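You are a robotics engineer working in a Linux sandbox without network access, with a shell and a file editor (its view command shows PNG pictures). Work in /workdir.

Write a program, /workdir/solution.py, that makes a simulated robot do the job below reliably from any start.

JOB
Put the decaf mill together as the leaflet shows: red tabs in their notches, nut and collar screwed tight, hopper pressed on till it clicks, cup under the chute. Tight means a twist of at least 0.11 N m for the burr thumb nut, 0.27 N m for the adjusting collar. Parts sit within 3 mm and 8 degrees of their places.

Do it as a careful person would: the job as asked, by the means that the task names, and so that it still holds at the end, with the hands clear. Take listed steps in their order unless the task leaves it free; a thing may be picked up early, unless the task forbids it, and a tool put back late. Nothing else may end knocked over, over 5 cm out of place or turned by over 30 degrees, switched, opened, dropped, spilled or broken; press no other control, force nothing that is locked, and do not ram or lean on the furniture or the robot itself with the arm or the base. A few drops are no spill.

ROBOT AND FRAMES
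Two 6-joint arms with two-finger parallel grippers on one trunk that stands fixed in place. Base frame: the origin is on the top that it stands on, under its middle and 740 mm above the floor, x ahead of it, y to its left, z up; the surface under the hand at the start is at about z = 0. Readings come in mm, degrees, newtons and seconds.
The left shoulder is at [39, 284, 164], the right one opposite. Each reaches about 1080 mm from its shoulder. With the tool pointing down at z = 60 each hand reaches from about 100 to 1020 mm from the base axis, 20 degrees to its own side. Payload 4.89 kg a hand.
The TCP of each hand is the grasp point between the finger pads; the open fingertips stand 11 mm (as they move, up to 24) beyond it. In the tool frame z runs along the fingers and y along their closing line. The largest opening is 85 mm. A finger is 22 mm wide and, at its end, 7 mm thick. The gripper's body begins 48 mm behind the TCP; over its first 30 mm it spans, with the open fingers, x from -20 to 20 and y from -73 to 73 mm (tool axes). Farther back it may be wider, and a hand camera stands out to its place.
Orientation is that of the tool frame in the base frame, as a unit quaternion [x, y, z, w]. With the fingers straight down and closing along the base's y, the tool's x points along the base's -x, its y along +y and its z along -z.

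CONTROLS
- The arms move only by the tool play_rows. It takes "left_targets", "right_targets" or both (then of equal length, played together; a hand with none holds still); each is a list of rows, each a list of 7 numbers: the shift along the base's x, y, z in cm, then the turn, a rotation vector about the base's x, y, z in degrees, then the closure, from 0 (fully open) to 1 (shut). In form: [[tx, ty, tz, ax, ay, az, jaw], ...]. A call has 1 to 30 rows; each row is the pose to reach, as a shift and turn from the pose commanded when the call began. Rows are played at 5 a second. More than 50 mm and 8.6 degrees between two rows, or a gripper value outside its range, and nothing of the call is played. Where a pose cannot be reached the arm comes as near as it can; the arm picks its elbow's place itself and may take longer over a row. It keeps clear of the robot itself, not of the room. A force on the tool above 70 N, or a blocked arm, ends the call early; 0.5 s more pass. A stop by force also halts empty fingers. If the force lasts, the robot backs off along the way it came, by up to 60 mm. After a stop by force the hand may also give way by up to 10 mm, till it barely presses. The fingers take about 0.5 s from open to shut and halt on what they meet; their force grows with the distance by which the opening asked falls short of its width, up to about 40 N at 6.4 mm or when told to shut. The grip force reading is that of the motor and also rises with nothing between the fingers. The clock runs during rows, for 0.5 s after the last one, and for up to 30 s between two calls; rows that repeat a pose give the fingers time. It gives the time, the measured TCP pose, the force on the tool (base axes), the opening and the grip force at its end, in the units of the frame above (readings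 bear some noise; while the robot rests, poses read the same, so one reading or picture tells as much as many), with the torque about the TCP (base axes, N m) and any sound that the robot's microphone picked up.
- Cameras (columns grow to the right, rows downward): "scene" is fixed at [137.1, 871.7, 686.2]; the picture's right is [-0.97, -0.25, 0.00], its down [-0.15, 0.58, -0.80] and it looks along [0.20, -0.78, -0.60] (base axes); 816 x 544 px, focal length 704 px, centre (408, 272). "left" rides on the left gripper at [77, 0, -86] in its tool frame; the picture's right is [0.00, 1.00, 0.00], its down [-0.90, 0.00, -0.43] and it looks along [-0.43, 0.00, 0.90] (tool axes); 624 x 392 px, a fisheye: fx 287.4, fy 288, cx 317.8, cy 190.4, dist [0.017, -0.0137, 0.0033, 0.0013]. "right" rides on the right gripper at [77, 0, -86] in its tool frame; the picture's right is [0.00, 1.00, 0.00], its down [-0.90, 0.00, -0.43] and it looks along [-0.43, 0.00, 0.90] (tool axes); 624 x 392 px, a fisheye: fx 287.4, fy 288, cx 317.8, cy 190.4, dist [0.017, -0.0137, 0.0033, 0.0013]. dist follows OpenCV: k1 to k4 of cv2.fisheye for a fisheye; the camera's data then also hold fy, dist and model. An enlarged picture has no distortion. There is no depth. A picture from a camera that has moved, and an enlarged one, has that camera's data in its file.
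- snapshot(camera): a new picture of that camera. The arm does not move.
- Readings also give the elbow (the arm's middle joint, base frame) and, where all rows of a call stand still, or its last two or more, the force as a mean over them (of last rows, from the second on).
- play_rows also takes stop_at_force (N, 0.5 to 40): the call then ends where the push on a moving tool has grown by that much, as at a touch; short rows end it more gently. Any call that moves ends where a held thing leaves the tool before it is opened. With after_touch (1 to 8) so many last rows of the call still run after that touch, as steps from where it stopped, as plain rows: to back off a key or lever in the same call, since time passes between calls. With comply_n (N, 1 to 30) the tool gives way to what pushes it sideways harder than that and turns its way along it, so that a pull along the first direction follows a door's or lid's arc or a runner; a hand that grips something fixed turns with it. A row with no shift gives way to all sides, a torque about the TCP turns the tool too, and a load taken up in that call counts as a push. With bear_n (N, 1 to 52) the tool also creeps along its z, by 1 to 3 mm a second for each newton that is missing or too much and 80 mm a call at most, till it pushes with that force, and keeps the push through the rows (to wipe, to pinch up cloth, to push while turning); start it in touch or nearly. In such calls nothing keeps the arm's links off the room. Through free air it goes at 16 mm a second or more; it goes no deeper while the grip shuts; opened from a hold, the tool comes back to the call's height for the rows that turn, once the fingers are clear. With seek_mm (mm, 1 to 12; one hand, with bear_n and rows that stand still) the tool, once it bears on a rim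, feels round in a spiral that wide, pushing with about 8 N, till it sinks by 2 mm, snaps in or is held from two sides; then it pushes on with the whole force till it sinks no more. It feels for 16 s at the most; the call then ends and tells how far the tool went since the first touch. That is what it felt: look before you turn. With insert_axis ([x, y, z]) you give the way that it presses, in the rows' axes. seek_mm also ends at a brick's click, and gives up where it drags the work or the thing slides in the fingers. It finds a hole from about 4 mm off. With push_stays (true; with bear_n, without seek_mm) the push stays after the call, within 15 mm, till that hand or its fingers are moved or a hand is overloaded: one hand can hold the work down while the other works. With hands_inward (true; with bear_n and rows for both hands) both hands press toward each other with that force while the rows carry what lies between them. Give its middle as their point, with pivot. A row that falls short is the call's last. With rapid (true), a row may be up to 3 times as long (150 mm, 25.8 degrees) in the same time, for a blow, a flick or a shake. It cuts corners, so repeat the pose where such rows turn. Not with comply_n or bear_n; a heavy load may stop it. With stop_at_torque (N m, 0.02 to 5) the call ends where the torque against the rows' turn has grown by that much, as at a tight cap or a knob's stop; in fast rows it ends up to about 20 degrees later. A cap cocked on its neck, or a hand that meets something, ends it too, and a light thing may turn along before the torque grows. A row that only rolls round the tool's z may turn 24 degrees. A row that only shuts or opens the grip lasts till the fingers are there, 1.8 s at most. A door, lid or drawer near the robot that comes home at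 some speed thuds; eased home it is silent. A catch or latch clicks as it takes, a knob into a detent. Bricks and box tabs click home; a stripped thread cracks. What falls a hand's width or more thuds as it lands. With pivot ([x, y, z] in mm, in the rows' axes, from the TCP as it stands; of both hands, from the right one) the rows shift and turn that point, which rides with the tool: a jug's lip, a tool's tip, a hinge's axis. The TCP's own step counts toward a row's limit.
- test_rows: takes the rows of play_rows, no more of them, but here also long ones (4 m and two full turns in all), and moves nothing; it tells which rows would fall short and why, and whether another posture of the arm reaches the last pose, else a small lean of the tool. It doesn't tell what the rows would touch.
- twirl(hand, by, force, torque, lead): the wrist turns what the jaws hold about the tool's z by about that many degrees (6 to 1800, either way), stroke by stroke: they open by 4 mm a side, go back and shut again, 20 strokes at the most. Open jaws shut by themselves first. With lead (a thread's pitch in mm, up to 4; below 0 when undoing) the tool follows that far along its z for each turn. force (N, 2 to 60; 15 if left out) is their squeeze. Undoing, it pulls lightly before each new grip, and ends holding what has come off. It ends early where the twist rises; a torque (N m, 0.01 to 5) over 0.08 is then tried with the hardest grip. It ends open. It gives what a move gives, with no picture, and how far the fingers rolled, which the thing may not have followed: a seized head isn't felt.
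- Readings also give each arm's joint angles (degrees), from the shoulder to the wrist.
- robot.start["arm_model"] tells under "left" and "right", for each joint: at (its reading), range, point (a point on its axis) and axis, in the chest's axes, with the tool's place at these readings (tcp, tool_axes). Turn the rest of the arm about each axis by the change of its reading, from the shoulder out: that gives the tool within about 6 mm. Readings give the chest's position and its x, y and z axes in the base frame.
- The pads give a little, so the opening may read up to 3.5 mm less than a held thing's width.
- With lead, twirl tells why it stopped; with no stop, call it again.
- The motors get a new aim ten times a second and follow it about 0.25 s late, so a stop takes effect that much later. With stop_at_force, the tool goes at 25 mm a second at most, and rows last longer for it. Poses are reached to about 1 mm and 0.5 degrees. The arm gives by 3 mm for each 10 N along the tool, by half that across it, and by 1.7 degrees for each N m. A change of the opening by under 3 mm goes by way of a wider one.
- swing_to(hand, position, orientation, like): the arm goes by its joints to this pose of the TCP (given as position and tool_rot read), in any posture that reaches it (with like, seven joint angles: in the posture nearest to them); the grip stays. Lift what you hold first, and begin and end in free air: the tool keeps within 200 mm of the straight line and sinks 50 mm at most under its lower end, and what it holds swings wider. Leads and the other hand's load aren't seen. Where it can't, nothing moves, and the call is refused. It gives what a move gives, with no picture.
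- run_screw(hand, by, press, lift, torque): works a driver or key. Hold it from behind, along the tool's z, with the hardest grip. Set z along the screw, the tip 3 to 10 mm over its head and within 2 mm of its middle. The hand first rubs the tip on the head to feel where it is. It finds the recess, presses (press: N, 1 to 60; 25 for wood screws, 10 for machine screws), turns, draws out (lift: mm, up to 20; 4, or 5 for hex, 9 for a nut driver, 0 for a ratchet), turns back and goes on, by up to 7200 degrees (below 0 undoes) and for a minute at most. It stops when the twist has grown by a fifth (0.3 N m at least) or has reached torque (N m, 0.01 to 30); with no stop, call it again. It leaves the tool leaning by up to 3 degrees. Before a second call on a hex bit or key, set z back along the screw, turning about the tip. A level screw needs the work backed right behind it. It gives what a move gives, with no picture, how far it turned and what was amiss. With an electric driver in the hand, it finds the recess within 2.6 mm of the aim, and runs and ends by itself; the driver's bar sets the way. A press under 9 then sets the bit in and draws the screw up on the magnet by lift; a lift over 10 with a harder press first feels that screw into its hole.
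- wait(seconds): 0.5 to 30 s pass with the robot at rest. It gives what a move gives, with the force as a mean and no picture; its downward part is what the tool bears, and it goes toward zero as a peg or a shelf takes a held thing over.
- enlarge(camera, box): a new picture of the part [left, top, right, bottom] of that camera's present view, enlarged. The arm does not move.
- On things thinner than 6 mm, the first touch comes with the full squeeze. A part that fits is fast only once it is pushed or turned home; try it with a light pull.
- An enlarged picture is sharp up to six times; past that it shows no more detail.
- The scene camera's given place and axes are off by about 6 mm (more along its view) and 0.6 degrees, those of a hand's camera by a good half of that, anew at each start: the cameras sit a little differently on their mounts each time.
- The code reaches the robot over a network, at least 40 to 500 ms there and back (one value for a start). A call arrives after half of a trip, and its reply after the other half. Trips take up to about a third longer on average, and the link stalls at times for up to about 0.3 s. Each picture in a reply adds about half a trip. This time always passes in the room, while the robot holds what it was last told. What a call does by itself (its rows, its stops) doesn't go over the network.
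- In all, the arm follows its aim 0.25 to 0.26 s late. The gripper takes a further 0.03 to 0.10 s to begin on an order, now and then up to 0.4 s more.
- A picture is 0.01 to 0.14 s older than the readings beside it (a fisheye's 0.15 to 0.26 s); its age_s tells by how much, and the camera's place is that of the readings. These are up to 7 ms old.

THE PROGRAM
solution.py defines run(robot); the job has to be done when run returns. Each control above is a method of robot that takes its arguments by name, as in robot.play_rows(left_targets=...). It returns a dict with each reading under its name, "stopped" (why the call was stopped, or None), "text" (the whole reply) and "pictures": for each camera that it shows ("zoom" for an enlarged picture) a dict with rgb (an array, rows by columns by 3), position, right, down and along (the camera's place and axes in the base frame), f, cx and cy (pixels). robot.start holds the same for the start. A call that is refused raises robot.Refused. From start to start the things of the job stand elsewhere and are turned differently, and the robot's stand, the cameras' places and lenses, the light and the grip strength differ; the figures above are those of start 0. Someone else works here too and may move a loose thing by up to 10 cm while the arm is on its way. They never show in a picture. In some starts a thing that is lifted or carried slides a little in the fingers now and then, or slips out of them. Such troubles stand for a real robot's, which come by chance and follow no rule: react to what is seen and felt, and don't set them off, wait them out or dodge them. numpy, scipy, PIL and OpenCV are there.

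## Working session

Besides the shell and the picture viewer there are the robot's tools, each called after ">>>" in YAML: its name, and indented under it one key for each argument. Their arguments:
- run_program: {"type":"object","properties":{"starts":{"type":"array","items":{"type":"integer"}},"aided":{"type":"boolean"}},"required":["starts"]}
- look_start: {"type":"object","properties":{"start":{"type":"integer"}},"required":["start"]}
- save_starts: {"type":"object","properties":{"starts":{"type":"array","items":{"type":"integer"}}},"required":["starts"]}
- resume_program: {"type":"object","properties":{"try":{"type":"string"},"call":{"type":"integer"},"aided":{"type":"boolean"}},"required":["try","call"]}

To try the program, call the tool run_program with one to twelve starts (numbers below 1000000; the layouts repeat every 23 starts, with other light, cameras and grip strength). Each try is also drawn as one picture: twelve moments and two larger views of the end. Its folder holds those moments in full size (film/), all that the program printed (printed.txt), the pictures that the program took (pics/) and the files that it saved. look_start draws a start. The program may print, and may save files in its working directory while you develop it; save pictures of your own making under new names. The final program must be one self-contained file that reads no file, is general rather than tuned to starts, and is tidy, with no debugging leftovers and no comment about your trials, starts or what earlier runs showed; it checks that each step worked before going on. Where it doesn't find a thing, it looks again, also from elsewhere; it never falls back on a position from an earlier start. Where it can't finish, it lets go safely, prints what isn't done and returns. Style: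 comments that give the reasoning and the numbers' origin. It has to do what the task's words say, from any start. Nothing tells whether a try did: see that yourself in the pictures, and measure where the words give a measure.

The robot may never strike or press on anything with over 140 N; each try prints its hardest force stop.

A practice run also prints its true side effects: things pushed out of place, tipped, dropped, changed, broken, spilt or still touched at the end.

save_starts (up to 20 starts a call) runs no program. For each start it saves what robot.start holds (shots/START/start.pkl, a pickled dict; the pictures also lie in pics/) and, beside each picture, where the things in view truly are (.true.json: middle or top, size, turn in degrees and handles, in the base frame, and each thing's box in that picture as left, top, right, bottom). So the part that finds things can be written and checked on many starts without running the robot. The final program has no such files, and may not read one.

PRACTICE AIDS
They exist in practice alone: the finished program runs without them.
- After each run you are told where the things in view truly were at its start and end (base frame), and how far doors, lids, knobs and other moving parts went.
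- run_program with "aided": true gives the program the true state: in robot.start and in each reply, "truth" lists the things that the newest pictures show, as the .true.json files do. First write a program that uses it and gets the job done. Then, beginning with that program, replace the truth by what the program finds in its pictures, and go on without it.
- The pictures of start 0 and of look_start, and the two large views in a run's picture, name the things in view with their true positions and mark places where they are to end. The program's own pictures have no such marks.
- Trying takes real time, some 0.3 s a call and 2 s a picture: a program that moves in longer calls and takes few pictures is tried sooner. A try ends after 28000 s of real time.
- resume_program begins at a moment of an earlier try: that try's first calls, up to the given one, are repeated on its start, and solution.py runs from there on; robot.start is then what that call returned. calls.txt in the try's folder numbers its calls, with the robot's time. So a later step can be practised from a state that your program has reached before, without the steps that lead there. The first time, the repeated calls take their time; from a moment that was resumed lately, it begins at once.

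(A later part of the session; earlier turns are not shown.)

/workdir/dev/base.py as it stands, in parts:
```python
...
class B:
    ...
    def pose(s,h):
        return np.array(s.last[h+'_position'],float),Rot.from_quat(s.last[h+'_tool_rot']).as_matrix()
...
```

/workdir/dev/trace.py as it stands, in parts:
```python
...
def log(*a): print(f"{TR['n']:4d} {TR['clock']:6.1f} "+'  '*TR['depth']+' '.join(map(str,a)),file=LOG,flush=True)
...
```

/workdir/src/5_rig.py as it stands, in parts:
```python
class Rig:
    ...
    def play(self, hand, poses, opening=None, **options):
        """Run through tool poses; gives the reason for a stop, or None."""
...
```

>>> run_program:
  starts: [0,1,2,3,4,5,6,7,8,11,22]
  aided: true

```text
start 0: the program ran to its end; ended at 1055 s after 436 calls; force stops 0; side effects: none; picture: runs/026_start0/film.png
truly, at the start (base frame, mm): decaf mill middle [324.0, 3.0, 84.0], turned -92.0 degrees; grounds sweeper middle [179.0, 43.0, 7.0], turned 26.0 degrees; cone burr middle [475.0, -1.0, 9.0], turned 179.0 degrees; ring burr middle [262.0, 344.0, 23.0], turned -69.0 degrees; hopper seal middle [222.0, -146.0, 13.0], turned 176.0 degrees; small hopper lid middle [538.0, -98.0, 14.0], turned -64.0 degrees; grounds cup middle [359.0, -170.0, 36.0], turned 172.0 degrees; burr thumb nut middle [346.0, 317.0, 15.0], turned -89.0 degrees; adjusting collar middle [410.0, 335.0, 15.0], turned -180.0 degrees; small hopper middle [480.0, -249.0, 41.0], turned -48.0 degrees; mill leaflet middle [612.0, 332.0, 133.0], turned -91.0 degrees; mill parts board middle [340.0, 220.0, 4.0], turned -90.0 degrees; mill fittings board middle [338.0, -177.0, 4.0], turned -89.0 degrees
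truly, at the end (base frame, mm): decaf mill middle [324.0, 3.0, 84.0], turned -92.0 degrees; grounds sweeper middle [358.0, 2.0, 132.0], turned 55.0 degrees; cone burr middle [358.0, 2.0, 148.0], turned -64.0 degrees; ring burr middle [358.0, 2.0, 149.0], turned -92.0 degrees; hopper seal middle [358.0, 2.0, 151.0], turned -170.0 degrees; small hopper lid middle [359.0, 2.0, 235.0], turned -19.0 degrees; grounds cup middle [359.0, -170.0, 36.0], turned 172.0 degrees; burr thumb nut middle [358.0, 2.0, 164.0], turned -133.0 degrees; adjusting collar middle [358.0, 2.0, 138.0], turned 120.0 degrees; small hopper middle [358.0, 2.0, 192.0], turned 8.0 degrees; mill parts board middle [340.0, 220.0, 4.0], turned -90.0 degrees; mill leaflet middle [612.0, 332.0, 133.0], turned -91.0 degrees; mill fittings board middle [338.0, -177.0, 4.0], turned -89.0 degrees
grounds sweeper: in place
cone burr: in place
burr thumb nut: in place
ring burr: in place
adjusting collar: in place
hopper seal: in place
small hopper: in place
small hopper lid: the right hand was held up on its way (out of reach)
small hopper lid: the left hand was held up on its way (out of reach)
small hopper lid: the right hand was held up on its way (out of reach)
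small hopper lid: the left hand was held up on its way (out of reach)
small hopper lid: the left hand was held up on its way (out of reach)
small hopper lid: the right hand was held up on its way (out of reach)
Not done: small hopper lid, grounds cup

start 1: the program ran to its end; ended at 1118 s after 469 calls; force stops 0; side effects: none; picture: runs/026_start1/film.png
truly, at the start (base frame, mm): decaf mill middle [269.0, -50.0, 84.0], turned -93.0 degrees; grounds sweeper middle [151.0, 279.0, 7.0], turned -114.0 degrees; cone burr middle [370.0, 165.0, 17.0], turned 51.0 degrees; ring burr middle [379.0, 350.0, 18.0], turned -88.0 degrees; hopper seal middle [271.0, 64.0, 12.0], turned 142.0 degrees; small hopper lid middle [191.0, -288.0, 18.0], turned -65.0 degrees; grounds cup middle [178.0, -180.0, 28.0], turned -23.0 degrees; burr thumb nut middle [431.0, -66.0, 7.0], turned -26.0 degrees; adjusting collar middle [144.0, 123.0, 9.0], turned 47.0 degrees; small hopper middle [436.0, -327.0, 44.0], turned -74.0 degrees; mill leaflet middle [603.0, 210.0, 133.0], turned -87.0 degrees; mill fittings board middle [349.0, -252.0, 4.0], turned -94.0 degrees; mill parts board middle [340.0, 170.0, 4.0], turned -90.0 degrees
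truly, at the end (base frame, mm): decaf mill middle [269.0, -51.0, 84.0], turned -93.0 degrees; grounds sweeper middle [303.0, -53.0, 132.0], turned -140.0 degrees; cone burr middle [303.0, -53.0, 148.0], turned 18.0 degrees; ring burr middle [303.0, -52.0, 149.0], turned 88.0 degrees; hopper seal middle [302.0, -52.0, 151.0], turned 123.0 degrees; small hopper lid middle [303.0, -52.0, 235.0], turned -39.0 degrees; grounds cup middle [178.0, -180.0, 28.0], turned -23.0 degrees; burr thumb nut middle [303.0, -53.0, 164.0], turned 76.0 degrees; adjusting collar middle [303.0, -53.0, 138.0], turned 31.0 degrees; small hopper middle [303.0, -53.0, 192.0], turned -17.0 degrees; mill fittings board middle [349.0, -252.0, 4.0], turned -94.0 degrees; mill leaflet middle [603.0, 210.0, 133.0], turned -87.0 degrees; mill parts board middle [340.0, 170.0, 4.0], turned -90.0 degrees
grounds sweeper: in place
cone burr: in place
burr thumb nut: the burr thumb nut is not where it was
burr thumb nut: in place
ring burr: in place
adjusting collar: in place
hopper seal: in place
small hopper: in place
small hopper lid: the left hand was held up on its way (out of reach)
small hopper lid: the right hand was held up on its way (out of reach)
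small hopper lid: the right hand was held up on its way (out of reach)
small hopper lid: the right hand was held up on its way (out of reach)
small hopper lid: the left hand was held up on its way (out of reach)
small hopper lid: the left hand was held up on its way (out of reach)
Not done: small hopper lid, grounds cup

start 2: the program ran to its end; ended at 502 s after 188 calls; force stops 0; side effects: none; picture: runs/026_start2/film.png
truly, at the start (base frame, mm): decaf mill middle [345.0, -38.0, 84.0], turned -92.0 degrees; grounds sweeper middle [398.0, 263.0, 15.0], turned -126.0 degrees; cone burr middle [146.0, 75.0, 9.0], turned -5.0 degrees; ring burr middle [173.0, 2.0, 18.0], turned 61.0 degrees; hopper seal middle [267.0, -376.0, 9.0], turned -5.0 degrees; small hopper lid middle [224.0, -160.0, 22.0], turned -1.0 degrees; grounds cup middle [322.0, -170.0, 36.0], turned 112.0 degrees; burr thumb nut middle [368.0, 184.0, 15.0], turned 164.0 degrees; adjusting collar middle [288.0, 216.0, 17.0], turned 63.0 degrees; small hopper middle [441.0, -160.0, 44.0], turned -83.0 degrees; mill fittings board middle [340.0, -250.0, 4.0], turned -90.0 degrees; mill leaflet middle [598.0, 256.0, 133.0], turned -94.0 degrees; mill parts board middle [340.0, 170.0, 4.0], turned -90.0 degrees
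truly, at the end (base frame, mm): decaf mill middle [345.0, -38.0, 84.0], turned -92.0 degrees; grounds sweeper middle [379.0, -39.0, 132.0], turned -175.0 degrees; cone burr middle [146.0, 75.0, 9.0], turned -5.0 degrees; ring burr middle [173.0, 2.0, 18.0], turned 61.0 degrees; hopper seal middle [267.0, -376.0, 9.0], turned -5.0 degrees; small hopper lid middle [224.0, -160.0, 22.0], turned -1.0 degrees; grounds cup middle [322.0, -170.0, 36.0], turned 112.0 degrees; burr thumb nut middle [368.0, 184.0, 15.0], turned 164.0 degrees; adjusting collar middle [288.0, 216.0, 17.0], turned 63.0 degrees; small hopper middle [441.0, -160.0, 44.0], turned -83.0 degrees; mill leaflet middle [598.0, 256.0, 133.0], turned -94.0 degrees; mill fittings board middle [340.0, -250.0, 4.0], turned -90.0 degrees; mill parts board middle [340.0, 170.0, 4.0], turned -90.0 degrees
grounds sweeper: in place
cone burr: no hand can get at it
cone burr: no hand can get at it
cone burr: no hand can get at it
cone burr: no hand can get at it
cone burr: the cone burr is not where it was
cone burr: no hand can get at it
Not done: cone burr, burr thumb nut, ring burr, adjusting collar, hopper seal, small hopper, small hopper lid, grounds cup

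start 3: the program ran to its end; ended at 1474 s after 594 calls; force stops 0; side effects: none; picture: runs/026_start3/film.png
truly, at the start (base frame, mm): decaf mill middle [308.0, -30.0, 84.0], turned -88.0 degrees; grounds sweeper middle [230.0, 97.0, 15.0], turned -24.0 degrees; cone burr middle [447.0, -27.0, 9.0], turned -108.0 degrees; ring burr middle [360.0, 83.0, 26.0], turned 5.0 degrees; hopper seal middle [500.0, -126.0, 5.0], turned 90.0 degrees; small hopper lid middle [267.0, -360.0, 21.0], turned 104.0 degrees; grounds cup middle [155.0, -185.0, 28.0], turned 103.0 degrees; burr thumb nut middle [443.0, -96.0, 7.0], turned 44.0 degrees; adjusting collar middle [333.0, 208.0, 17.0], turned 142.0 degrees; small hopper middle [435.0, -299.0, 44.0], turned -132.0 degrees; mill leaflet middle [594.0, 215.0, 133.0], turned -87.0 degrees; mill parts board middle [344.0, 176.0, 4.0], turned -92.0 degrees; mill fittings board middle [340.0, -250.0, 4.0], turned -90.0 degrees
truly, at the end (base frame, mm): decaf mill middle [308.0, -30.0, 84.0], turned -88.0 degrees; grounds sweeper middle [342.0, -28.0, 132.0], turned -21.0 degrees; cone burr middle [342.0, -29.0, 148.0], turned 133.0 degrees; ring burr middle [342.0, -28.0, 149.0], turned 93.0 degrees; hopper seal middle [342.0, -29.0, 151.0], turned 107.0 degrees; small hopper lid middle [343.0, -28.0, 235.0], turned 136.0 degrees; grounds cup middle [399.0, -211.0, 36.0], turned -78.0 degrees; burr thumb nut middle [342.0, -29.0, 164.0], turned 53.0 degrees; adjusting collar middle [342.0, -29.0, 138.0], turned 105.0 degrees; small hopper middle [342.0, -29.0, 192.0], turned 159.0 degrees; mill leaflet middle [594.0, 215.0, 133.0], turned -87.0 degrees; mill fittings board middle [340.0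, -250.0, 4.0], turned -90.0 degrees; mill parts board middle [344.0, 176.0, 4.0], turned -92.0 degrees
grounds sweeper: in place
cone burr: in place
burr thumb nut: in place
ring burr: in place
adjusting collar: in place
hopper seal: in place
small hopper: the small hopper is not where it was
small hopper: in place
small hopper lid: the left hand was held up on its way (out of reach)
small hopper lid: the right hand was held up on its way (out of reach)
small hopper lid: the right hand was held up on its way (out of reach)
small hopper lid: in place
grounds cup: the mill is not where it was
grounds cup: the mill is not where it was
grounds cup: the mill is not where it was
grounds cup: the mill is not where it was
grounds cup: the mill is not where it was
grounds cup: the mill is not where it was
Not done: grounds cup

start 4: the program ran to its end; ended at 1047 s after 444 calls; force stops 0; side effects: none; picture: runs/026_start4/film.png
truly, at the start (base frame, mm): decaf mill middle [531.0, -10.0, 84.0], turned 97.0 degrees; grounds sweeper middle [289.0, 61.0, 7.0], turned -2.0 degrees; cone burr middle [389.0, 290.0, 17.0], turned -31.0 degrees; ring burr middle [406.0, 143.0, 26.0], turned 94.0 degrees; hopper seal middle [477.0, -138.0, 10.0], turned -66.0 degrees; small hopper lid middle [293.0, -356.0, 14.0], turned -34.0 degrees; grounds cup middle [299.0, -41.0, 28.0], turned 15.0 degrees; burr thumb nut middle [227.0, -83.0, 7.0], turned 14.0 degrees; adjusting collar middle [265.0, 158.0, 17.0], turned -133.0 degrees; small hopper middle [427.0, -287.0, 44.0], turned -53.0 degrees; mill leaflet middle [594.0, 360.0, 133.0], turned -90.0 degrees; mill fittings board middle [340.0, -204.0, 4.0], turned -89.0 degrees; mill parts board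 middle [345.0, 226.0, 4.0], turned -91.0 degrees
truly, at the end (base frame, mm): decaf mill middle [531.0, -10.0, 84.0], turned 97.0 degrees; grounds sweeper middle [497.0, -14.0, 132.0], turned 5.0 degrees; cone burr middle [497.0, -14.0, 148.0], turned -70.0 degrees; ring burr middle [496.0, -14.0, 149.0], turned 97.0 degrees; hopper seal middle [495.0, -15.0, 151.0], turned 5.0 degrees; small hopper lid middle [496.0, -14.0, 235.0], turned -12.0 degrees; grounds cup middle [299.0, -41.0, 28.0], turned 15.0 degrees; burr thumb nut middle [497.0, -14.0, 164.0], turned -56.0 degrees; adjusting collar middle [497.0, -14.0, 138.0], turned -152.0 degrees; small hopper middle [497.0, -14.0, 192.0], turned -17.0 degrees; mill leaflet middle [594.0, 360.0, 133.0], turned -90.0 degrees; mill parts board middle [345.0, 226.0, 4.0], turned -91.0 degrees; mill fittings board middle [340.0, -204.0, 4.0], turned -89.0 degrees
grounds sweeper: in place
cone burr: in place
burr thumb nut: in place
ring burr: in place
adjusting collar: in place
hopper seal: in place
small hopper: in place
small hopper lid: the left hand was held up on its way (out of reach)
small hopper lid: the right hand was held up on its way (out of reach)
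small hopper lid: the right hand was held up on its way (out of reach)
small hopper lid: the left hand was held up on its way (out of reach)
small hopper lid: the right hand was held up on its way (out of reach)
small hopper lid: the left hand was held up on its way (out of reach)
Not done: small hopper lid, grounds cup

start 5: the program ran to its end; ended at 1216 s after 500 calls; force stops 0; side effects: none; picture: runs/026_start5/film.png
truly, at the start (base frame, mm): decaf mill middle [340.0, 10.0, 84.0], turned -90.0 degrees; grounds sweeper middle [208.0, 170.0, 13.0], turned -170.0 degrees; cone burr middle [418.0, 116.0, 15.0], turned -14.0 degrees; ring burr middle [293.0, 290.0, 26.0], turned -89.0 degrees; hopper seal middle [191.0, 6.0, 5.0], turned 49.0 degrees; small hopper lid middle [246.0, -252.0, 22.0], turned -39.0 degrees; grounds cup middle [495.0, -16.0, 28.0], turned -67.0 degrees; burr thumb nut middle [255.0, 233.0, 15.0], turned -8.0 degrees; adjusting collar middle [441.0, 227.0, 17.0], turned -12.0 degrees; small hopper middle [456.0, -295.0, 44.0], turned 101.0 degrees; mill leaflet middle [604.0, 289.0, 133.0], turned -90.0 degrees; mill parts board middle [338.0, 223.0, 4.0], turned -88.0 degrees; mill fittings board middle [348.0, -203.0, 4.0], turned -95.0 degrees
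truly, at the end (base frame, mm): decaf mill middle [339.0, 10.0, 84.0], turned -90.0 degrees; grounds sweeper middle [373.0, 10.0, 132.0], turned 160.0 degrees; cone burr middle [373.0, 9.0, 148.0], turned -23.0 degrees; ring burr middle [374.0, 10.0, 149.0], turned -89.0 degrees; hopper seal middle [373.0, 10.0, 151.0], turned 65.0 degrees; small hopper lid middle [373.0, 8.0, 234.0], turned -9.0 degrees; grounds cup middle [400.0, -173.0, 36.0], turned 10.0 degrees; burr thumb nut middle [373.0, 10.0, 164.0], turned -30.0 degrees; adjusting collar middle [373.0, 10.0, 138.0], turned -57.0 degrees; small hopper middle [373.0, 9.0, 192.0], turned 147.0 degrees; mill leaflet middle [604.0, 289.0, 133.0], turned -90.0 degrees; mill parts board middle [338.0, 223.0, 4.0], turned -88.0 degrees; mill fittings board middle [348.0, -203.0, 4.0], turned -95.0 degrees
grounds sweeper: in place
cone burr: the cone burr is not where it was
cone burr: in place
burr thumb nut: in place
ring burr: in place
adjusting collar: in place
hopper seal: in place
small hopper: in place
small hopper lid: in place
grounds cup: the mill is not where it was
grounds cup: the mill is not where it was
grounds cup: the mill is not where it was
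grounds cup: the mill is not where it was
grounds cup: the mill is not where it was
grounds cup: the mill is not where it was
Not done: grounds cup

start 6: the program ran to its end; ended at 1590 s after 604 calls; force stops 0; side effects: none; picture: runs/026_start6/film.png
truly, at the start (base frame, mm): decaf mill middle [207.0, 10.0, 84.0], turned -100.0 degrees; grounds sweeper middle [59.0, 275.0, 7.0], turned 22.0 degrees; cone burr middle [352.0, 241.0, 17.0], turned -143.0 degrees; ring burr middle [129.0, 130.0, 26.0], turned 90.0 degrees; hopper seal middle [380.0, -91.0, 9.0], turned -115.0 degrees; small hopper lid middle [105.0, -252.0, 20.0], turned -79.0 degrees; grounds cup middle [217.0, -137.0, 36.0], turned 144.0 degrees; burr thumb nut middle [211.0, 300.0, 15.0], turned 26.0 degrees; adjusting collar middle [251.0, 231.0, 17.0], turned 6.0 degrees; small hopper middle [260.0, -258.0, 44.0], turned -170.0 degrees; mill leaflet middle [510.0, 256.0, 133.0], turned -89.0 degrees; mill fittings board middle [240.0, -200.0, 4.0], turned -90.0 degrees
truly, at the end (base frame, mm): decaf mill middle [207.0, 10.0, 84.0], turned -100.0 degrees; grounds sweeper middle [241.0, 4.0, 132.0], turned 8.0 degrees; cone burr middle [240.0, 4.0, 148.0], turned 171.0 degrees; ring burr middle [129.0, 130.0, 26.0], turned 90.0 degrees; hopper seal middle [380.0, -91.0, 9.0], turned -115.0 degrees; small hopper lid middle [105.0, -252.0, 20.0], turned -79.0 degrees; grounds cup middle [217.0, -137.0, 36.0], turned 144.0 degrees; burr thumb nut middle [210.0, 301.0, 15.0], turned 26.0 degrees; adjusting collar middle [251.0, 231.0, 17.0], turned 6.0 degrees; small hopper middle [260.0, -258.0, 44.0], turned -170.0 degrees; mill leaflet middle [510.0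, 256.0, 133.0], turned -89.0 degrees; mill parts board middle [240.0, 220.0, 4.0], turned -90.0 degrees; mill fittings board middle [240.0, -200.0, 4.0], turned -90.0 degrees
grounds sweeper: the grounds sweeper is nowhere to be seen
grounds sweeper: the grounds sweeper is nowhere to be seen
grounds sweeper: the grounds sweeper is nowhere to be seen
grounds sweeper: in place
cone burr: in place
burr thumb nut: no hand can get at it
burr thumb nut: no hand can get at it
burr thumb nut: no hand can get at it
burr thumb nut: no hand can get at it
burr thumb nut: no hand can get at it
burr thumb nut: there is no free spot to put it down
Not done: burr thumb nut, ring burr, adjusting collar, hopper seal, small hopper, small hopper lid, grounds cup

start 7: the program ran to its end; ended at 638 s after 235 calls; force stops 0; side effects: none; picture: runs/026_start7/film.png
truly, at the start (base frame, mm): decaf mill middle [340.0, 10.0, 84.0], turned -90.0 degrees; grounds sweeper middle [268.0, 100.0, 15.0], turned 93.0 degrees; cone burr middle [142.0, 222.0, 9.0], turned 155.0 degrees; ring burr middle [346.0, 144.0, 26.0], turned -169.0 degrees; hopper seal middle [196.0, -280.0, 9.0], turned 6.0 degrees; small hopper lid middle [296.0, -299.0, 22.0], turned 76.0 degrees; grounds cup middle [497.0, -36.0, 28.0], turned 38.0 degrees; burr thumb nut middle [144.0, 288.0, 7.0], turned -168.0 degrees; adjusting collar middle [243.0, 378.0, 9.0], turned 92.0 degrees; small hopper middle [450.0, -239.0, 44.0], turned 38.0 degrees; mill leaflet middle [612.0, 345.0, 133.0], turned -90.0 degrees; mill fittings board middle [340.0, -200.0, 4.0], turned -90.0 degrees; mill parts board middle [339.0, 204.0, 4.0], turned -90.0 degrees
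truly, at the end (base frame, mm): decaf mill middle [340.0, 10.0, 84.0], turned -90.0 degrees; grounds sweeper middle [374.0, 10.0, 132.0], turned 80.0 degrees; cone burr middle [97.0, 305.0, 9.0], turned 149.0 degrees; ring burr middle [346.0, 144.0, 26.0], turned -169.0 degrees; hopper seal middle [196.0, -280.0, 9.0], turned 6.0 degrees; small hopper lid middle [296.0, -299.0, 22.0], turned 76.0 degrees; grounds cup middle [497.0, -36.0, 28.0], turned 38.0 degrees; burr thumb nut middle [144.0, 288.0, 7.0], turned -168.0 degrees; adjusting collar middle [243.0, 378.0, 9.0], turned 92.0 degrees; small hopper middle [450.0, -239.0, 44.0], turned 38.0 degrees; mill leaflet middle [612.0, 345.0, 133.0], turned -90.0 degrees; mill parts board middle [339.0, 204.0, 4.0], turned -90.0 degrees; mill fittings board middle [340.0, -200.0, 4.0], turned -90.0 degrees
grounds sweeper: in place
cone burr: no hand can get at it
cone burr: the cone burr is not where it was
cone burr: the cone burr is not where it was
cone burr: the right hand was held up on its way (out of reach)
cone burr: the left hand was held up on its way (out of reach)
cone burr: no hand can get at it
Not done: cone burr, burr thumb nut, ring burr, adjusting collar, hopper seal, small hopper, small hopper lid, grounds cup

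start 8: the program ran to its end; ended at 1796 s after 683 calls; force stops 0; side effects: none; picture: runs/026_start8/film.png
truly, at the start (base frame, mm): decaf mill middle [240.0, 10.0, 84.0], turned -90.0 degrees; grounds sweeper middle [76.0, 90.0, 7.0], turned 41.0 degrees; cone burr middle [42.0, 172.0, 9.0], turned 25.0 degrees; ring burr middle [93.0, 270.0, 22.0], turned 7.0 degrees; hopper seal middle [123.0, -103.0, 13.0], turned 90.0 degrees; small hopper lid middle [128.0, -245.0, 22.0], turned 32.0 degrees; grounds cup middle [257.0, -166.0, 36.0], turned 153.0 degrees; burr thumb nut middle [179.0, 145.0, 15.0], turned -14.0 degrees; adjusting collar middle [309.0, 162.0, 17.0], turned -49.0 degrees; small hopper middle [388.0, -251.0, 40.0], turned -149.0 degrees; mill leaflet middle [510.0, 338.0, 133.0], turned -88.0 degrees; mill parts board middle [240.0, 220.0, 4.0], turned -90.0 degrees
truly, at the end (base frame, mm): decaf mill middle [240.0, 10.0, 84.0], turned -90.0 degrees; grounds sweeper middle [274.0, 11.0, 132.0], turned 72.0 degrees; ring burr middle [273.0, 11.0, 149.0], turned 90.0 degrees; hopper seal middle [274.0, 10.0, 151.0], turned 75.0 degrees; small hopper lid middle [274.0, 11.0, 235.0], turned 61.0 degrees; grounds cup middle [224.0, -176.0, 36.0], turned 65.0 degrees; burr thumb nut middle [274.0, 10.0, 164.0], turned -9.0 degrees; adjusting collar middle [274.0, 10.0, 138.0], turned -79.0 degrees; small hopper middle [274.0, 10.0, 192.0], turned -105.0 degrees; mill leaflet middle [510.0, 338.0, 133.0], turned -88.0 degrees; mill parts board middle [240.0, 220.0, 4.0], turned -90.0 degrees; mill fittings board middle [231.0, -193.0, 4.0], turned -86.0 degrees
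grounds sweeper: in place
cone burr: in place
burr thumb nut: in place
ring burr: in place
adjusting collar: in place
hopper seal: in place
small hopper: the right hand was held up on its way (out of reach)
small hopper: the left hand was held up on its way (out of reach)
small hopper: the right hand was held up on its way (out of reach)
small hopper: in place
small hopper lid: the left hand was held up on its way (out of reach)
small hopper lid: the right hand was held up on its way (out of reach)
small hopper lid: the left hand was held up on its way (out of reach)
small hopper lid: the right hand was held up on its way (out of reach)
small hopper lid: in place
grounds cup: the mill is not where it was
grounds cup: it slipped out of the fingers
grounds cup: the mill is not where it was
grounds cup: the mill is not where it was
grounds cup: the mill is not where it was
grounds cup: the mill is not where it was
Not done: grounds cup

start 11: the program ran to its end; ended at 1041 s after 398 calls; force stops 0; side effects: none; picture: runs/026_start11/film.png
truly, at the start (base frame, mm): decaf mill middle [328.0, -43.0, 84.0], turned -88.0 degrees; grounds sweeper middle [468.0, -27.0, 7.0], turned -102.0 degrees; cone burr middle [287.0, 137.0, 17.0], turned -18.0 degrees; ring burr middle [356.0, 187.0, 26.0], turned -16.0 degrees; hopper seal middle [166.0, -63.0, 5.0], turned -92.0 degrees; small hopper lid middle [276.0, -366.0, 20.0], turned 122.0 degrees; grounds cup middle [232.0, 69.0, 36.0], turned -21.0 degrees; burr thumb nut middle [323.0, 303.0, 7.0], turned 58.0 degrees; adjusting collar middle [155.0, 166.0, 9.0], turned 33.0 degrees; small hopper middle [461.0, -172.0, 44.0], turned 55.0 degrees; mill leaflet middle [600.0, 258.0, 133.0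], turned -88.0 degrees; mill fittings board middle [340.0, -250.0, 4.0], turned -90.0 degrees
truly, at the end (base frame, mm): decaf mill middle [328.0, -43.0, 84.0], turned -88.0 degrees; grounds sweeper middle [362.0, -43.0, 132.0], turned 139.0 degrees; cone burr middle [361.0, -42.0, 148.0], turned -34.0 degrees; ring burr middle [356.0, 187.0, 26.0], turned -16.0 degrees; hopper seal middle [166.0, -63.0, 5.0], turned -92.0 degrees; small hopper lid middle [276.0, -366.0, 20.0], turned 122.0 degrees; grounds cup middle [232.0, 69.0, 36.0], turned -21.0 degrees; burr thumb nut middle [110.0, 388.0, 7.0], turned 146.0 degrees; adjusting collar middle [155.0, 166.0, 9.0], turned 33.0 degrees; small hopper middle [461.0, -172.0, 44.0], turned 55.0 degrees; mill leaflet middle [600.0, 258.0, 133.0], turned -88.0 degrees; mill fittings board middle [340.0, -250.0, 4.0], turned -90.0 degrees; mill parts board middle [340.0, 170.0, 4.0], turned -90.0 degrees
grounds sweeper: in place
cone burr: in place
burr thumb nut: there is no free spot to put it down
burr thumb nut: the burr thumb nut is nowhere to be seen
burr thumb nut: the burr thumb nut is nowhere to be seen
burr thumb nut: no hand can get at it
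burr thumb nut: the burr thumb nut is nowhere to be seen
Not done: burr thumb nut, ring burr, adjusting collar, hopper seal, small hopper, small hopper lid, grounds cup

start 22: the program ran to its end; ended at 1004 s after 441 calls; force stops 0; side effects: none; picture: runs/026_start22/film.png
truly, at the start (base frame, mm): decaf mill middle [345.0, 47.0, 84.0], turned -89.0 degrees; grounds sweeper middle [409.0, 339.0, 15.0], turned 98.0 degrees; cone burr middle [394.0, 155.0, 14.0], turned -114.0 degrees; ring burr middle [228.0, 335.0, 26.0], turned -131.0 degrees; hopper seal middle [433.0, -253.0, 13.0], turned 111.0 degrees; small hopper lid middle [317.0, -241.0, 22.0], turned -113.0 degrees; grounds cup middle [361.0, -98.0, 36.0], turned -15.0 degrees; burr thumb nut middle [438.0, 233.0, 15.0], turned 75.0 degrees; adjusting collar middle [239.0, 435.0, 9.0], turned -75.0 degrees; small hopper middle [178.0, 2.0, 36.0], turned 89.0 degrees; mill leaflet middle [596.0, 329.0, 133.0], turned -93.0 degrees; mill parts board middle [340.0, 270.0, 4.0], turned -90.0 degrees; mill fittings board middle [340.0, -150.0, 4.0], turned -90.0 degrees
truly, at the end (base frame, mm): decaf mill middle [345.0, 46.0, 84.0], turned -89.0 degrees; grounds sweeper middle [379.0, 47.0, 132.0], turned 56.0 degrees; cone burr middle [379.0, 46.0, 148.0], turned -50.0 degrees; ring burr middle [379.0, 46.0, 149.0], turned -88.0 degrees; hopper seal middle [379.0, 46.0, 151.0], turned 156.0 degrees; small hopper lid middle [380.0, 47.0, 235.0], turned -73.0 degrees; grounds cup middle [361.0, -98.0, 36.0], turned -15.0 degrees; burr thumb nut middle [379.0, 47.0, 164.0], turned 50.0 degrees; adjusting collar middle [379.0, 47.0, 138.0], turned -119.0 degrees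; small hopper middle [379.0, 47.0, 192.0], turned 120.0 degrees; mill leaflet middle [596.0, 329.0, 133.0], turned -93.0 degrees; mill parts board middle [340.0, 270.0, 4.0], turned -90.0 degrees; mill fittings board middle [340.0, -150.0, 4.0], turned -90.0 degrees
grounds sweeper: in place
cone burr: in place
burr thumb nut: in place
ring burr: in place
adjusting collar: in place
hopper seal: in place
small hopper: in place
small hopper lid: the right hand was held up on its way (out of reach)
small hopper lid: the left hand was held up on its way (out of reach)
small hopper lid: the left hand was held up on its way (out of reach)
small hopper lid: the left hand was held up on its way (out of reach)
small hopper lid: the right hand was held up on its way (out of reach)
small hopper lid: the right hand was held up on its way (out of reach)
Not done: small hopper lid, grounds cup
```

```bash
cd /workdir && cat > dev/sl.sh <<'EOF'
#!/bin/bash
# sl.sh run from_pattern nlines [all]
f=/workdir/runs/$1/log.txt
if [ -z "$4" ]; then sed -n "/$2/,\$p" $f | grep -v 'make_way\|\. play.*gap [0-9.]* *$\|\. zoom\|> choose_grasp\|> press\|> goes_in\|> holds\|> confirm\|> look_\|> lift' | sed 's/; the commanded pose.*//; s/stopped in row/row/; s/ truetilt/ tt/; s/ age 0//' | cut -c1-${W:-200} | head -$3
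else sed -n "/$2/,\$p" $f | grep -v make_way | sed 's/; the commanded pose.*//; s/stopped in row/row/' | cut -c1-${W:-220} | head -$3; fi
EOF
chmod +x dev/sl.sh; grep -h 'MOVED' runs/026*/log.txt | cut -c1-150; grep -H -B3 'slipped' runs/026*/log.txt | cut -c1-260| head; echo; grep -n -B14 'out of reach' runs/026_start0/log.txt | head -24 | cut -c1-300
```

```text
 113  246.1   !! MOVED nut [431.0, -66.0, 7.0] -> [413.0, -126.0, 7.0] since 112
 256  745.4   !! MOVED hopper [435.0, -299.0, 44.0] -> [386.0, -277.0, 44.0] since 255
 141  371.9   !! MOVED cone [142.0, 222.0, 9.0] -> [97.0, 305.0, 9.0] since 140
runs/026_start8/log.txt- 545 1421.5 > serve
runs/026_start8/log.txt- 545 1421.5   > make_way right
runs/026_start8/log.txt- 546 1425.5   . play_ r 20  p [ 284.3 -134.4  325.1] F [0.6 0.2 0.1] gap 0.0 STOP stopped in row 13 (right hand): the held thing left the tool; the commanded pose is now the measured one heard: thud, thud
runs/026_start8/log.txt: 546 1425.5   !! Trouble it slipped out of the fingers

597- 294  771.6 > drive_home lid
598- 294  771.6   > press 12
599- 295  774.0     . play_ r 8 {'bear_n': 12} p [359.2   3.1 257.9] F [-1.8 -1.1 11.5] gap 21.6  
600- 295  774.0     = foot [ -0.5  -0.5 221.3] [0.0s]
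601- 295  774.0   > press 18
602- 296  776.3     . play_ r 8 {'bear_n': 18} p [359.2   3.1 257.9] F [-2.6 -2.3 16.4] gap 21.6  
603- 296  776.3     = foot [ -0.5  -0.5 221.3] [0.0s]
604- 296  776.3   > press 25
605- 297  778.6     . play_ r 8 {'bear_n': 25} p [359.3   3.2 257.8] F [-3.3 -3.4 23.8] gap 21.6  
606- 297  778.6     = foot [ -0.7  -0.5 221.2] [0.0s]
607- 297  778.6   = foot [ -0.7  -0.5 221.2] [] [0.0s]
608- 297  778.6 > let_go
609- 298  780.3   . play_ r 1  p [359.1   3.2 257.7] F [1.  0.1 0.1] gap 30.7  
610- 299  782.0   . play_ r 5  p [359.1   3.  282.1] F [0.2 0.1 0.4] gap 30.7  
611: 299  782.0   !! Trouble the right hand was held up on its way (out of reach)
--
653- 319  821.1 > drive_home lid
654- 319  821.1   > press 12
655- 320  824.2     . play_ l 8 {'bear_n': 12} p [358.3   2.3 258.5] F [-0.4  1.1 12.3] gap 22.1  
656- 320  824.2     = foot [ -0.2  -0.1 221.2] [0.0s]
657- 320  824.2   > press 18
658- 321  826.6     . play_ l 8 {'bear_n': 18} p [358.3   2.2 258.5] F [-2.1  3.2 17.2] gap 22.1  
659- 321  826.6     = foot [ -0.2   0.1 221.2] [0.0s]
660- 321  826.6   > press 25
```

```bash
cd /workdir && dev/sl.sh 026_start2 '===== cone' 24; echo; dev/sl.sh 026_start7 '===== cone' 12; echo;  dev/sl.sh 026_start6 '===== nut' 16; echo; dev/sl.sh 026_start11 '===== nut' 30
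```

```text
  73  161.4 ===== cone73
  73  161.4 > take cone
  73  161.4     = left local [ 0.   0.  26.3] lean 0 merit 0.1 [1.3s]
  73  161.4   > examine left cone
  77  172.0     = cone foot [268.5   0.8  12. ] tilt 77.9 err [122.9 -65.4   4.9] tt 0 sup 0.36 0.36 0.19 0.38 [3.2s]
  77  172.0     !! Trouble no hand can get at it
  77  172.0   !! Trouble no hand can get at it
  77  172.0 > recover
  78  176.5   . wait l 0 {'seconds': 1.0} p [283.5   2.2 121.5] F [ 0.4 -0.2  0. ] gap 85.3  
  78  176.5   > let_go
  79  177.4 ===== cone79
  79  177.4 > seek cone False False
  79  177.4   > survey cone False
  91  194.4     = mill [373.4 -40.    0. ] head 179.1 err [-5.6 -1.4] dyaw 1.1 boards 2 chances [array([270.9,   2.6,   7.3]), array([146.,  76.,   0.])]
                        collar foot [287.3 220.2   7.4] tilt 15.0 err [-0.   2.  -1.1] tt 0
                        lid foot [ 222.  -158.     7.5] tilt 0.0 err [-2.   2.  -1.2] tt 0
                        cup foot [ 322.  -168.     6.4] tilt 0.0 err [ 0.   2.  -2.1] tt 0
                        seal foot [ 262.  -378.    -0.8] tilt 0.0 err [-5.  -2.  -5.2] tt 10
                        hopper foot [ 440. -160.    8.] tilt 0.0 err [-1.  0.  0.] tt 0
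                        ring foot [172.   4.   8.] tilt 0.0 err [-1.   2.   7.8] tt 0 dyaw 29.0
                        nut foot [362.9 186.   12.6] tilt 30.0 err [-2.   0.   3.9] tt 0
                        cone foot [270.9   2.6   7.3] tilt 30.0 err [122.  -69.    6.1] tt 0 [30.2s]
  91  194.4   > examine left cone
  96  235.8     = cone foot [268.9   0.5  12.1] tilt 77.2 err [123.3 -65.7   5.1] tt 0 sup 0.37 0.32 0.37 0.37 0.32 0.39 [3.8s]

  72  165.3 ===== cone72
  72  165.3 > take cone
  72  165.3     = left local [ 5.6  9.6 27.6] lean 42 merit -10.4 [1.5s]
  72  165.3   > examine left cone
  76  176.2     = cone foot [266.1  49.    9.5] tilt 61.9 err [ 116.2 -173.1    4.8] tt 0 sup 0.36 0.30 0.33 0.36 [2.5s]
  76  176.2     !! Trouble no hand can get at it
  76  176.2   !! Trouble no hand can get at it
  76  176.2 > recover
  77  180.3   . wait l 0 {'seconds': 1.0} p [275.5  45.8 121.9] F [-0.2  0.5  0.2] gap 85.0  
  77  180.3   > let_go
  78  181.2 ===== cone78
  78  181.2 > seek cone False False

 346  852.3 ===== nut346
 346  852.3 > seek nut False False
 346  852.3   > survey nut False
 347  855.4     . play_ l 10  p [440.  169.5 380.6] F [ 0.2 -0.8 -0.1] gap 85.3  head pan, tilt: [-1.4, 68.8]
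 350  858.9     . play_ r 13  p [ 440.4 -169.8  379.3] F [ 1.2 -1.   0.3] gap 84.7  head pan, tilt: [-1.4, 68.8]
 353  861.2     . play_ r 6  p [ 299.6 -170.9  379.7] F [ 0.6  0.2 -0.1] gap 84.7  head pan, tilt: [-1.4, 68.8]
 356  863.2     . play_ l 6  p [298.8 169.3 380.8] F [ 0.  -0.5  0. ] gap 85.3  head pan, tilt: [-1.4, 68.8]
 358  863.2     = mill [239.    3.4  -0. ] head 169.9 err [-1.4 -0.6] dyaw -0.1 boards 2 chances []
                        seal foot [384.  -90.   -0.8] tilt 0.0 err [ 4.   1.  -5.2] tt 9
                        cup foot [ 216.  -136.     6.4] tilt 0.0 err [-1.   1.  -2.1] tt 0
                        hopper foot [ 262. -258.    0.] tilt 0.0 err [ 2.  0. -8.] tt 0
                        lid foot [ 106.  -252.    -0.5] tilt 0.0 err [ 1.   0.  -7.2] tt 11
                        collar foot [252. 228.   8.] tilt 0.0 err [ 1.  -3.  -0.2] tt 0
                        ring foot [126.6 138.4  13.4] tilt 15.0 err [-1.   4.   4.6] tt 0 dyaw -0.6 [28.6s]
 358  863.2   > find_on_mill nut
 359  893.7     . play_ l 8  p [241.    4.9 247. ] F [ 0.6  0.5 -0.3] gap 85.3  head pan, tilt: [-1.4, 68.8]

 100  215.6 ===== nut100
 100  215.6 > take nut
 100  215.6     = right local [ 0.   0.  27.5] lean 0 merit -2.0 [1.1s]
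 100  215.6   > examine right nut
 105  227.9     = nut foot [324.3 302.5  13.6] tilt 177.5 err [ 1.3 -0.1 -0.7] tt 180 sup 0.54 0.38 0.53 0.37 [3.3s]
 105  227.9     = right local [  4.5   7.8 -13.3] lean 154 merit 12.3 [1.3s]
 109  240.6     = nut foot [324.2 302.4  13.9] tilt 176.6 err [ 1.3 -0.2 -0.4] tt 180 sup 0.63 0.53 [0.4s]
 116  247.2   = held [-1.9 -0.  17. ] axis [42.9  0.  90.3] | nut foot [324.1 302.4  13.9] tilt 176.8 err [ 0.3 -0.2 -0.4] tt 179 misjudged [-1.4  0.   2.1] [7.3s]
 118  251.0 > set_down
 121  264.1   . play_ r 12 {'stop_at_force': 3} p [242.1 305.1  23.8] F [0.1 0.4 0.2] gap 17.4 STOP row 10 (right hand): the force on the tool changed by as much as was asked
 121  264.1   > let_go
 124  268.3 ===== nut124
 124  268.3 > take nut
 124  268.3     = right local [ 17.5 -10.   10.9] lean 75 merit 2.3 [0.1s]
 124  268.3   > examine right nut
 130  279.6     = nut foot [235.6 308.    7.8] tilt 89.6 err [ 1.3 -1.3 -1.1] tt 89 sup 0.39 0.46 0.49 0.40 0.35 0.35 [3.2s]
 130  279.6     = right local [ 15.9 -12.3  11. ] lean 75 merit 7.3 [0.1s]
 134  288.6     = nut foot [235.6 308.2   7.8] tilt 89.5 err [ 1.3 -1.2 -1.1] tt 89 sup 0.69 0.53 [0.3s]
 141  295.3   = held [ 5.1  0.  21.8] axis [-96.4   0.  -26.6] | nut foot [235.7 308.3   7.8] tilt 89.5 err [ 1.4 -1.  -1.1] tt 89 misjudged [ 0.3 -0.  -0.5] [4.8s]
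 143  299.2 > set_down
 143  299.2   !! Trouble there is no free spot to put it down
 143  299.2 > recover
 144  301.3   . wait r 0 {'seconds': 1.0} p [226.9 313.9 140.8] F [-0.4 -0.2 -0.4] gap 17.5  
 145  302.5   > set_down
 145  302.5     !! Trouble there is no free spot to put it down
 146  304.6   . wait r 0 {'seconds': 1.0} p [226.7 314.  153. ] F [ 0.3 -0.3  0.5] gap 17.5  
 147  305.6   > set_down
 147  305.6     !! Trouble there is no free spot to put it down
 148  307.6   . wait r 0 {'seconds': 1.0} p [226.4 313.9 166. ] F [-0.5  0.5  0.2] gap 17.5  
 148  307.6   > let_go
```

```bash
cd /workdir && grep -H 'heard' runs/026*/log.txt | sed 's/runs.026_//; s/log.txt//; s/; the commanded pose is now the measured one//' | cut -c1-200 | awk 'NR<=26'; echo; W=170 dev/sl.sh 026_start4 '> lower nut' 14 all;  W=170 dev/sl.sh 026_start4 '> lower hopper' 24 all; W=170 dev/sl.sh 026_start4 '> lower lid' 14 all
```

```text
start0/: 264  721.0         . play_ r 20 {'bear_n': 7} p [358.6   2.8 221. ] F [-3.9 -2.3  6.6] gap 80.0  heard: snap
start1/: 288  782.4         . play_ r 19 {'bear_n': 7} p [302.4 -52.2 219.4] F [ 1.4 -1.2  7. ] gap 80.1  heard: snap
start11/: 149  308.7     . play_ r 1  p [226.4 313.9 166. ] F [ 0.   0.  -0.7] gap 26.6  heard: thud
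start22/: 264  692.0         . play_ l 20 {'bear_n': 7} p [379.9  46.4 219.8] F [-1.9  1.5  7. ] gap 77.5  heard: snap
start3/: 299  834.6         . play_ r 19 {'bear_n': 7} p [342.3 -28.2 220. ] F [ 2.8 -3.2  6.9] gap 78.8  heard: snap
start3/: 411 1053.1   . play_ r 1  p [343.8 -27.2 259. ] F [-0.7 -0.7  0. ] gap 22.1  heard: pop
start3/: 413 1056.6     . play_ r 8 {'bear_n': 12} p [343.1 -28.3 258.7] F [-3.4 -6.8 13.2] gap 22.1  heard: snap
start4/: 273  729.8         . play_ r 19 {'bear_n': 7} p [497.4 -13.6 219.3] F [6.5 2.5 6.2] gap 79.4  heard: snap
start5/: 287  779.3         . play_ r 20 {'bear_n': 7} p [373.8   9.9 219.8] F [-0.4  5.   8.8] gap 79.8  heard: snap
start5/: 316  827.3         . play_ r 15 {'bear_n': 7} p [373.4   8.7 258. ] F [0.5 2.1 1.8] gap 21.5  heard: pop
start6/: 601 1575.6     . play_ r 1  p [211.  301.2 166.4] F [-0.6 -1.4  0.7] gap 26.5  head pan, tilt: [-1.4, 68.8] | heard: thud
start8/: 268  808.3         . play_ r 20 {'bear_n': 7} p [275.3  12.  225.8] F [-5.1 -1.1  6.2] gap 77.0  heard: snap
start8/: 300  877.3   . play_ l 1  p [273.7  10.7 209.1] F [-0.4 -0.6  0.2] gap 85.0  heard: pop
start8/: 322  926.5   . play_ r 1  p [273.7  10.8 220.9] F [-6.9  0.4  4. ] gap 77.0  heard: snap
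start8/: 346  985.0   . play_ l 1  p [274.1  11.1 221. ] F [ 0.1  0.6 -0.1] gap 80.1  heard: pop
start8/: 348  988.7     . play_ l 8 {'bear_n': 12} p [274.1  11.  221. ] F [-2.3  2.4 12. ] gap 80.1  heard: snap
start8/: 495 1299.8   . play_ r 1  p [275.7  11.1 258.6] F [-1.1 -1.2  1.2] gap 21.6  heard: pop
start8/: 497 1303.6     . play_ r 8 {'bear_n': 12} p [274.9  10.7 258.3] F [-5.  -2.   9.9] gap 21.6  heard: snap
start8/: 546 1425.5   . play_ r 20  p [ 284.3 -134.4  325.1] F [0.6 0.2 0.1] gap 0.0 STOP stopped in row 13 (right hand): the held thing left the tool heard: thud, thud

 117  239.0   > lower nut 300
 118  241.7     . play_ r 5 {'stop_at_force': 8} p [496.2 -14.7 197.1] F [ 0.  -0.2 -0.5] gap 19.1  
 119  242.5     . play_ r 1  p [496.2 -14.7 197.2] F [ 0.1  0.2 -0.6] gap 19.1  
 119  242.5     > goes_in nut
 119  242.5       > press 7 15
 120  246.2         . play_ r 15 {'bear_n': 7} p [496.7 -14.3 191.9] F [-1.  -0.4  7.1] gap 17.6  
 120  246.2         = foot [  0.2   0.4 166.6] [0.0s]
 120  246.2       > press 7 10
 121  248.8         . play_ r 10 {'bear_n': 7} p [496.8 -14.3 191.9] F [-1.6 -1.4  6.9] gap 17.6  
 121  248.8         = foot [  0.3   0.4 166.6] [0.0s]
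 121  248.8       = False foot [  0.3   0.4 166.6] [0.0s]
 121  248.8     > press 9
 122  254.5       . play_ r 8 {'bear_n': 9, 'seek_mm': 3} p [496.5 -15.1 190.5] F [-2.5  0.2 -1.6] gap 17.6 STOP row 8 (right hand): it sank and bears again, or is held f
 122  254.5       = foot [  0.    0.  165.2] [0.0s]
 271  722.9   > lower hopper 30
 272  725.3     . play_ r 6 {'stop_at_force': 8} p [495.5 -14.8 233.7] F [-0.9  0.  -0.5] gap 79.4  
 272  725.3     > goes_in hopper
 272  725.3       > press 7 19
 273  729.8         . play_ r 19 {'bear_n': 7} p [497.4 -13.6 219.3] F [6.5 2.5 6.2] gap 79.4  heard: snap
 273  729.8         = foot [  3.    1.  155.9] [0.0s]
 273  729.8       = True foot [  3.    1.  155.9] [0.0s]
 273  729.8     = True foot [  3.    1.  155.9] [0.0s]
 273  729.8 > drive_home hopper
 273  729.8   = foot [  3.    1.  155.9] ['snap'] [0.0s]
 273  729.8 > let_go
 274  731.7   . play_ r 1  p [497.9 -13.6 219.2] F [ 1.  -0.2  0.1] gap 85.2  
 275  733.8   . play_ r 7  p [495.3 -15.3 269. ] F [0.2 0.2 0.1] gap 85.2  
 275  733.8 > inspect right hopper
 276  735.1   . play_ r 3  p [481.5 -25.5 293.7] F [ 0.2  0.5 -0.2] gap 85.2  
 277  735.1   . zoom r 79
 277  735.1   = True 0.17:[-1.9  0.3  0.5]/0.2 true hopper foot [496.3 -15.  156. ] tilt 0.0 err [-0.7 -1.   0. ] truetilt 0 age 0 [0.3s]
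 277  735.1 ===== lid277
 277  735.1 > take lid
 277  735.1   > choose_grasp lid
 277  735.1     = left local [ 0.   0.  36.7] lean 0 merit -2.0 [1.0s]
 277  735.1   > examine left lid
 278  740.5       . play_ r 15  p [ 120.7 -230.5  627.9] F [-0.4 -0.2 -0.4] gap 85.2  
 279  744.1     . play_ l 14  p [ 279.  -284.8  130.1] F [-0.9  0.9  0.4] gap 82.5  
 297  773.2   > lower lid 15
 298  775.6     . play_ l 5 {'stop_at_force': 8} p [495.9 -15.7 268.6] F [-0.4  0.6 -0.2] gap 21.7  
 299  776.5     . play_ l 1  p [496.4 -14.3 269.4] F [ 0.5 -0.3 -0.9] gap 21.7  
 299  776.5     > goes_in lid
 299  776.5       > press 7 16
 300  780.4         . play_ l 16 {'bear_n': 7} p [496.7 -14.  258.2] F [-1.   0.6  7.5] gap 21.7  
 300  780.4         = foot [  0.    0.7 221.1] [0.0s]
 300  780.4       = True foot [  0.    0.7 221.1] [0.0s]
 300  780.4     = True foot [  0.    0.7 221.1] [0.0s]
 300  780.4 > drive_home lid
 300  780.4   > press 12
 301  782.6     . play_ l 8 {'bear_n': 12} p [496.7 -14.  258.2] F [-1.6  1.8 11.8] gap 21.7  
 301  782.6     = foot [  0.1   0.6 221.1] [0.0s]
 301  782.6   > press 18
```

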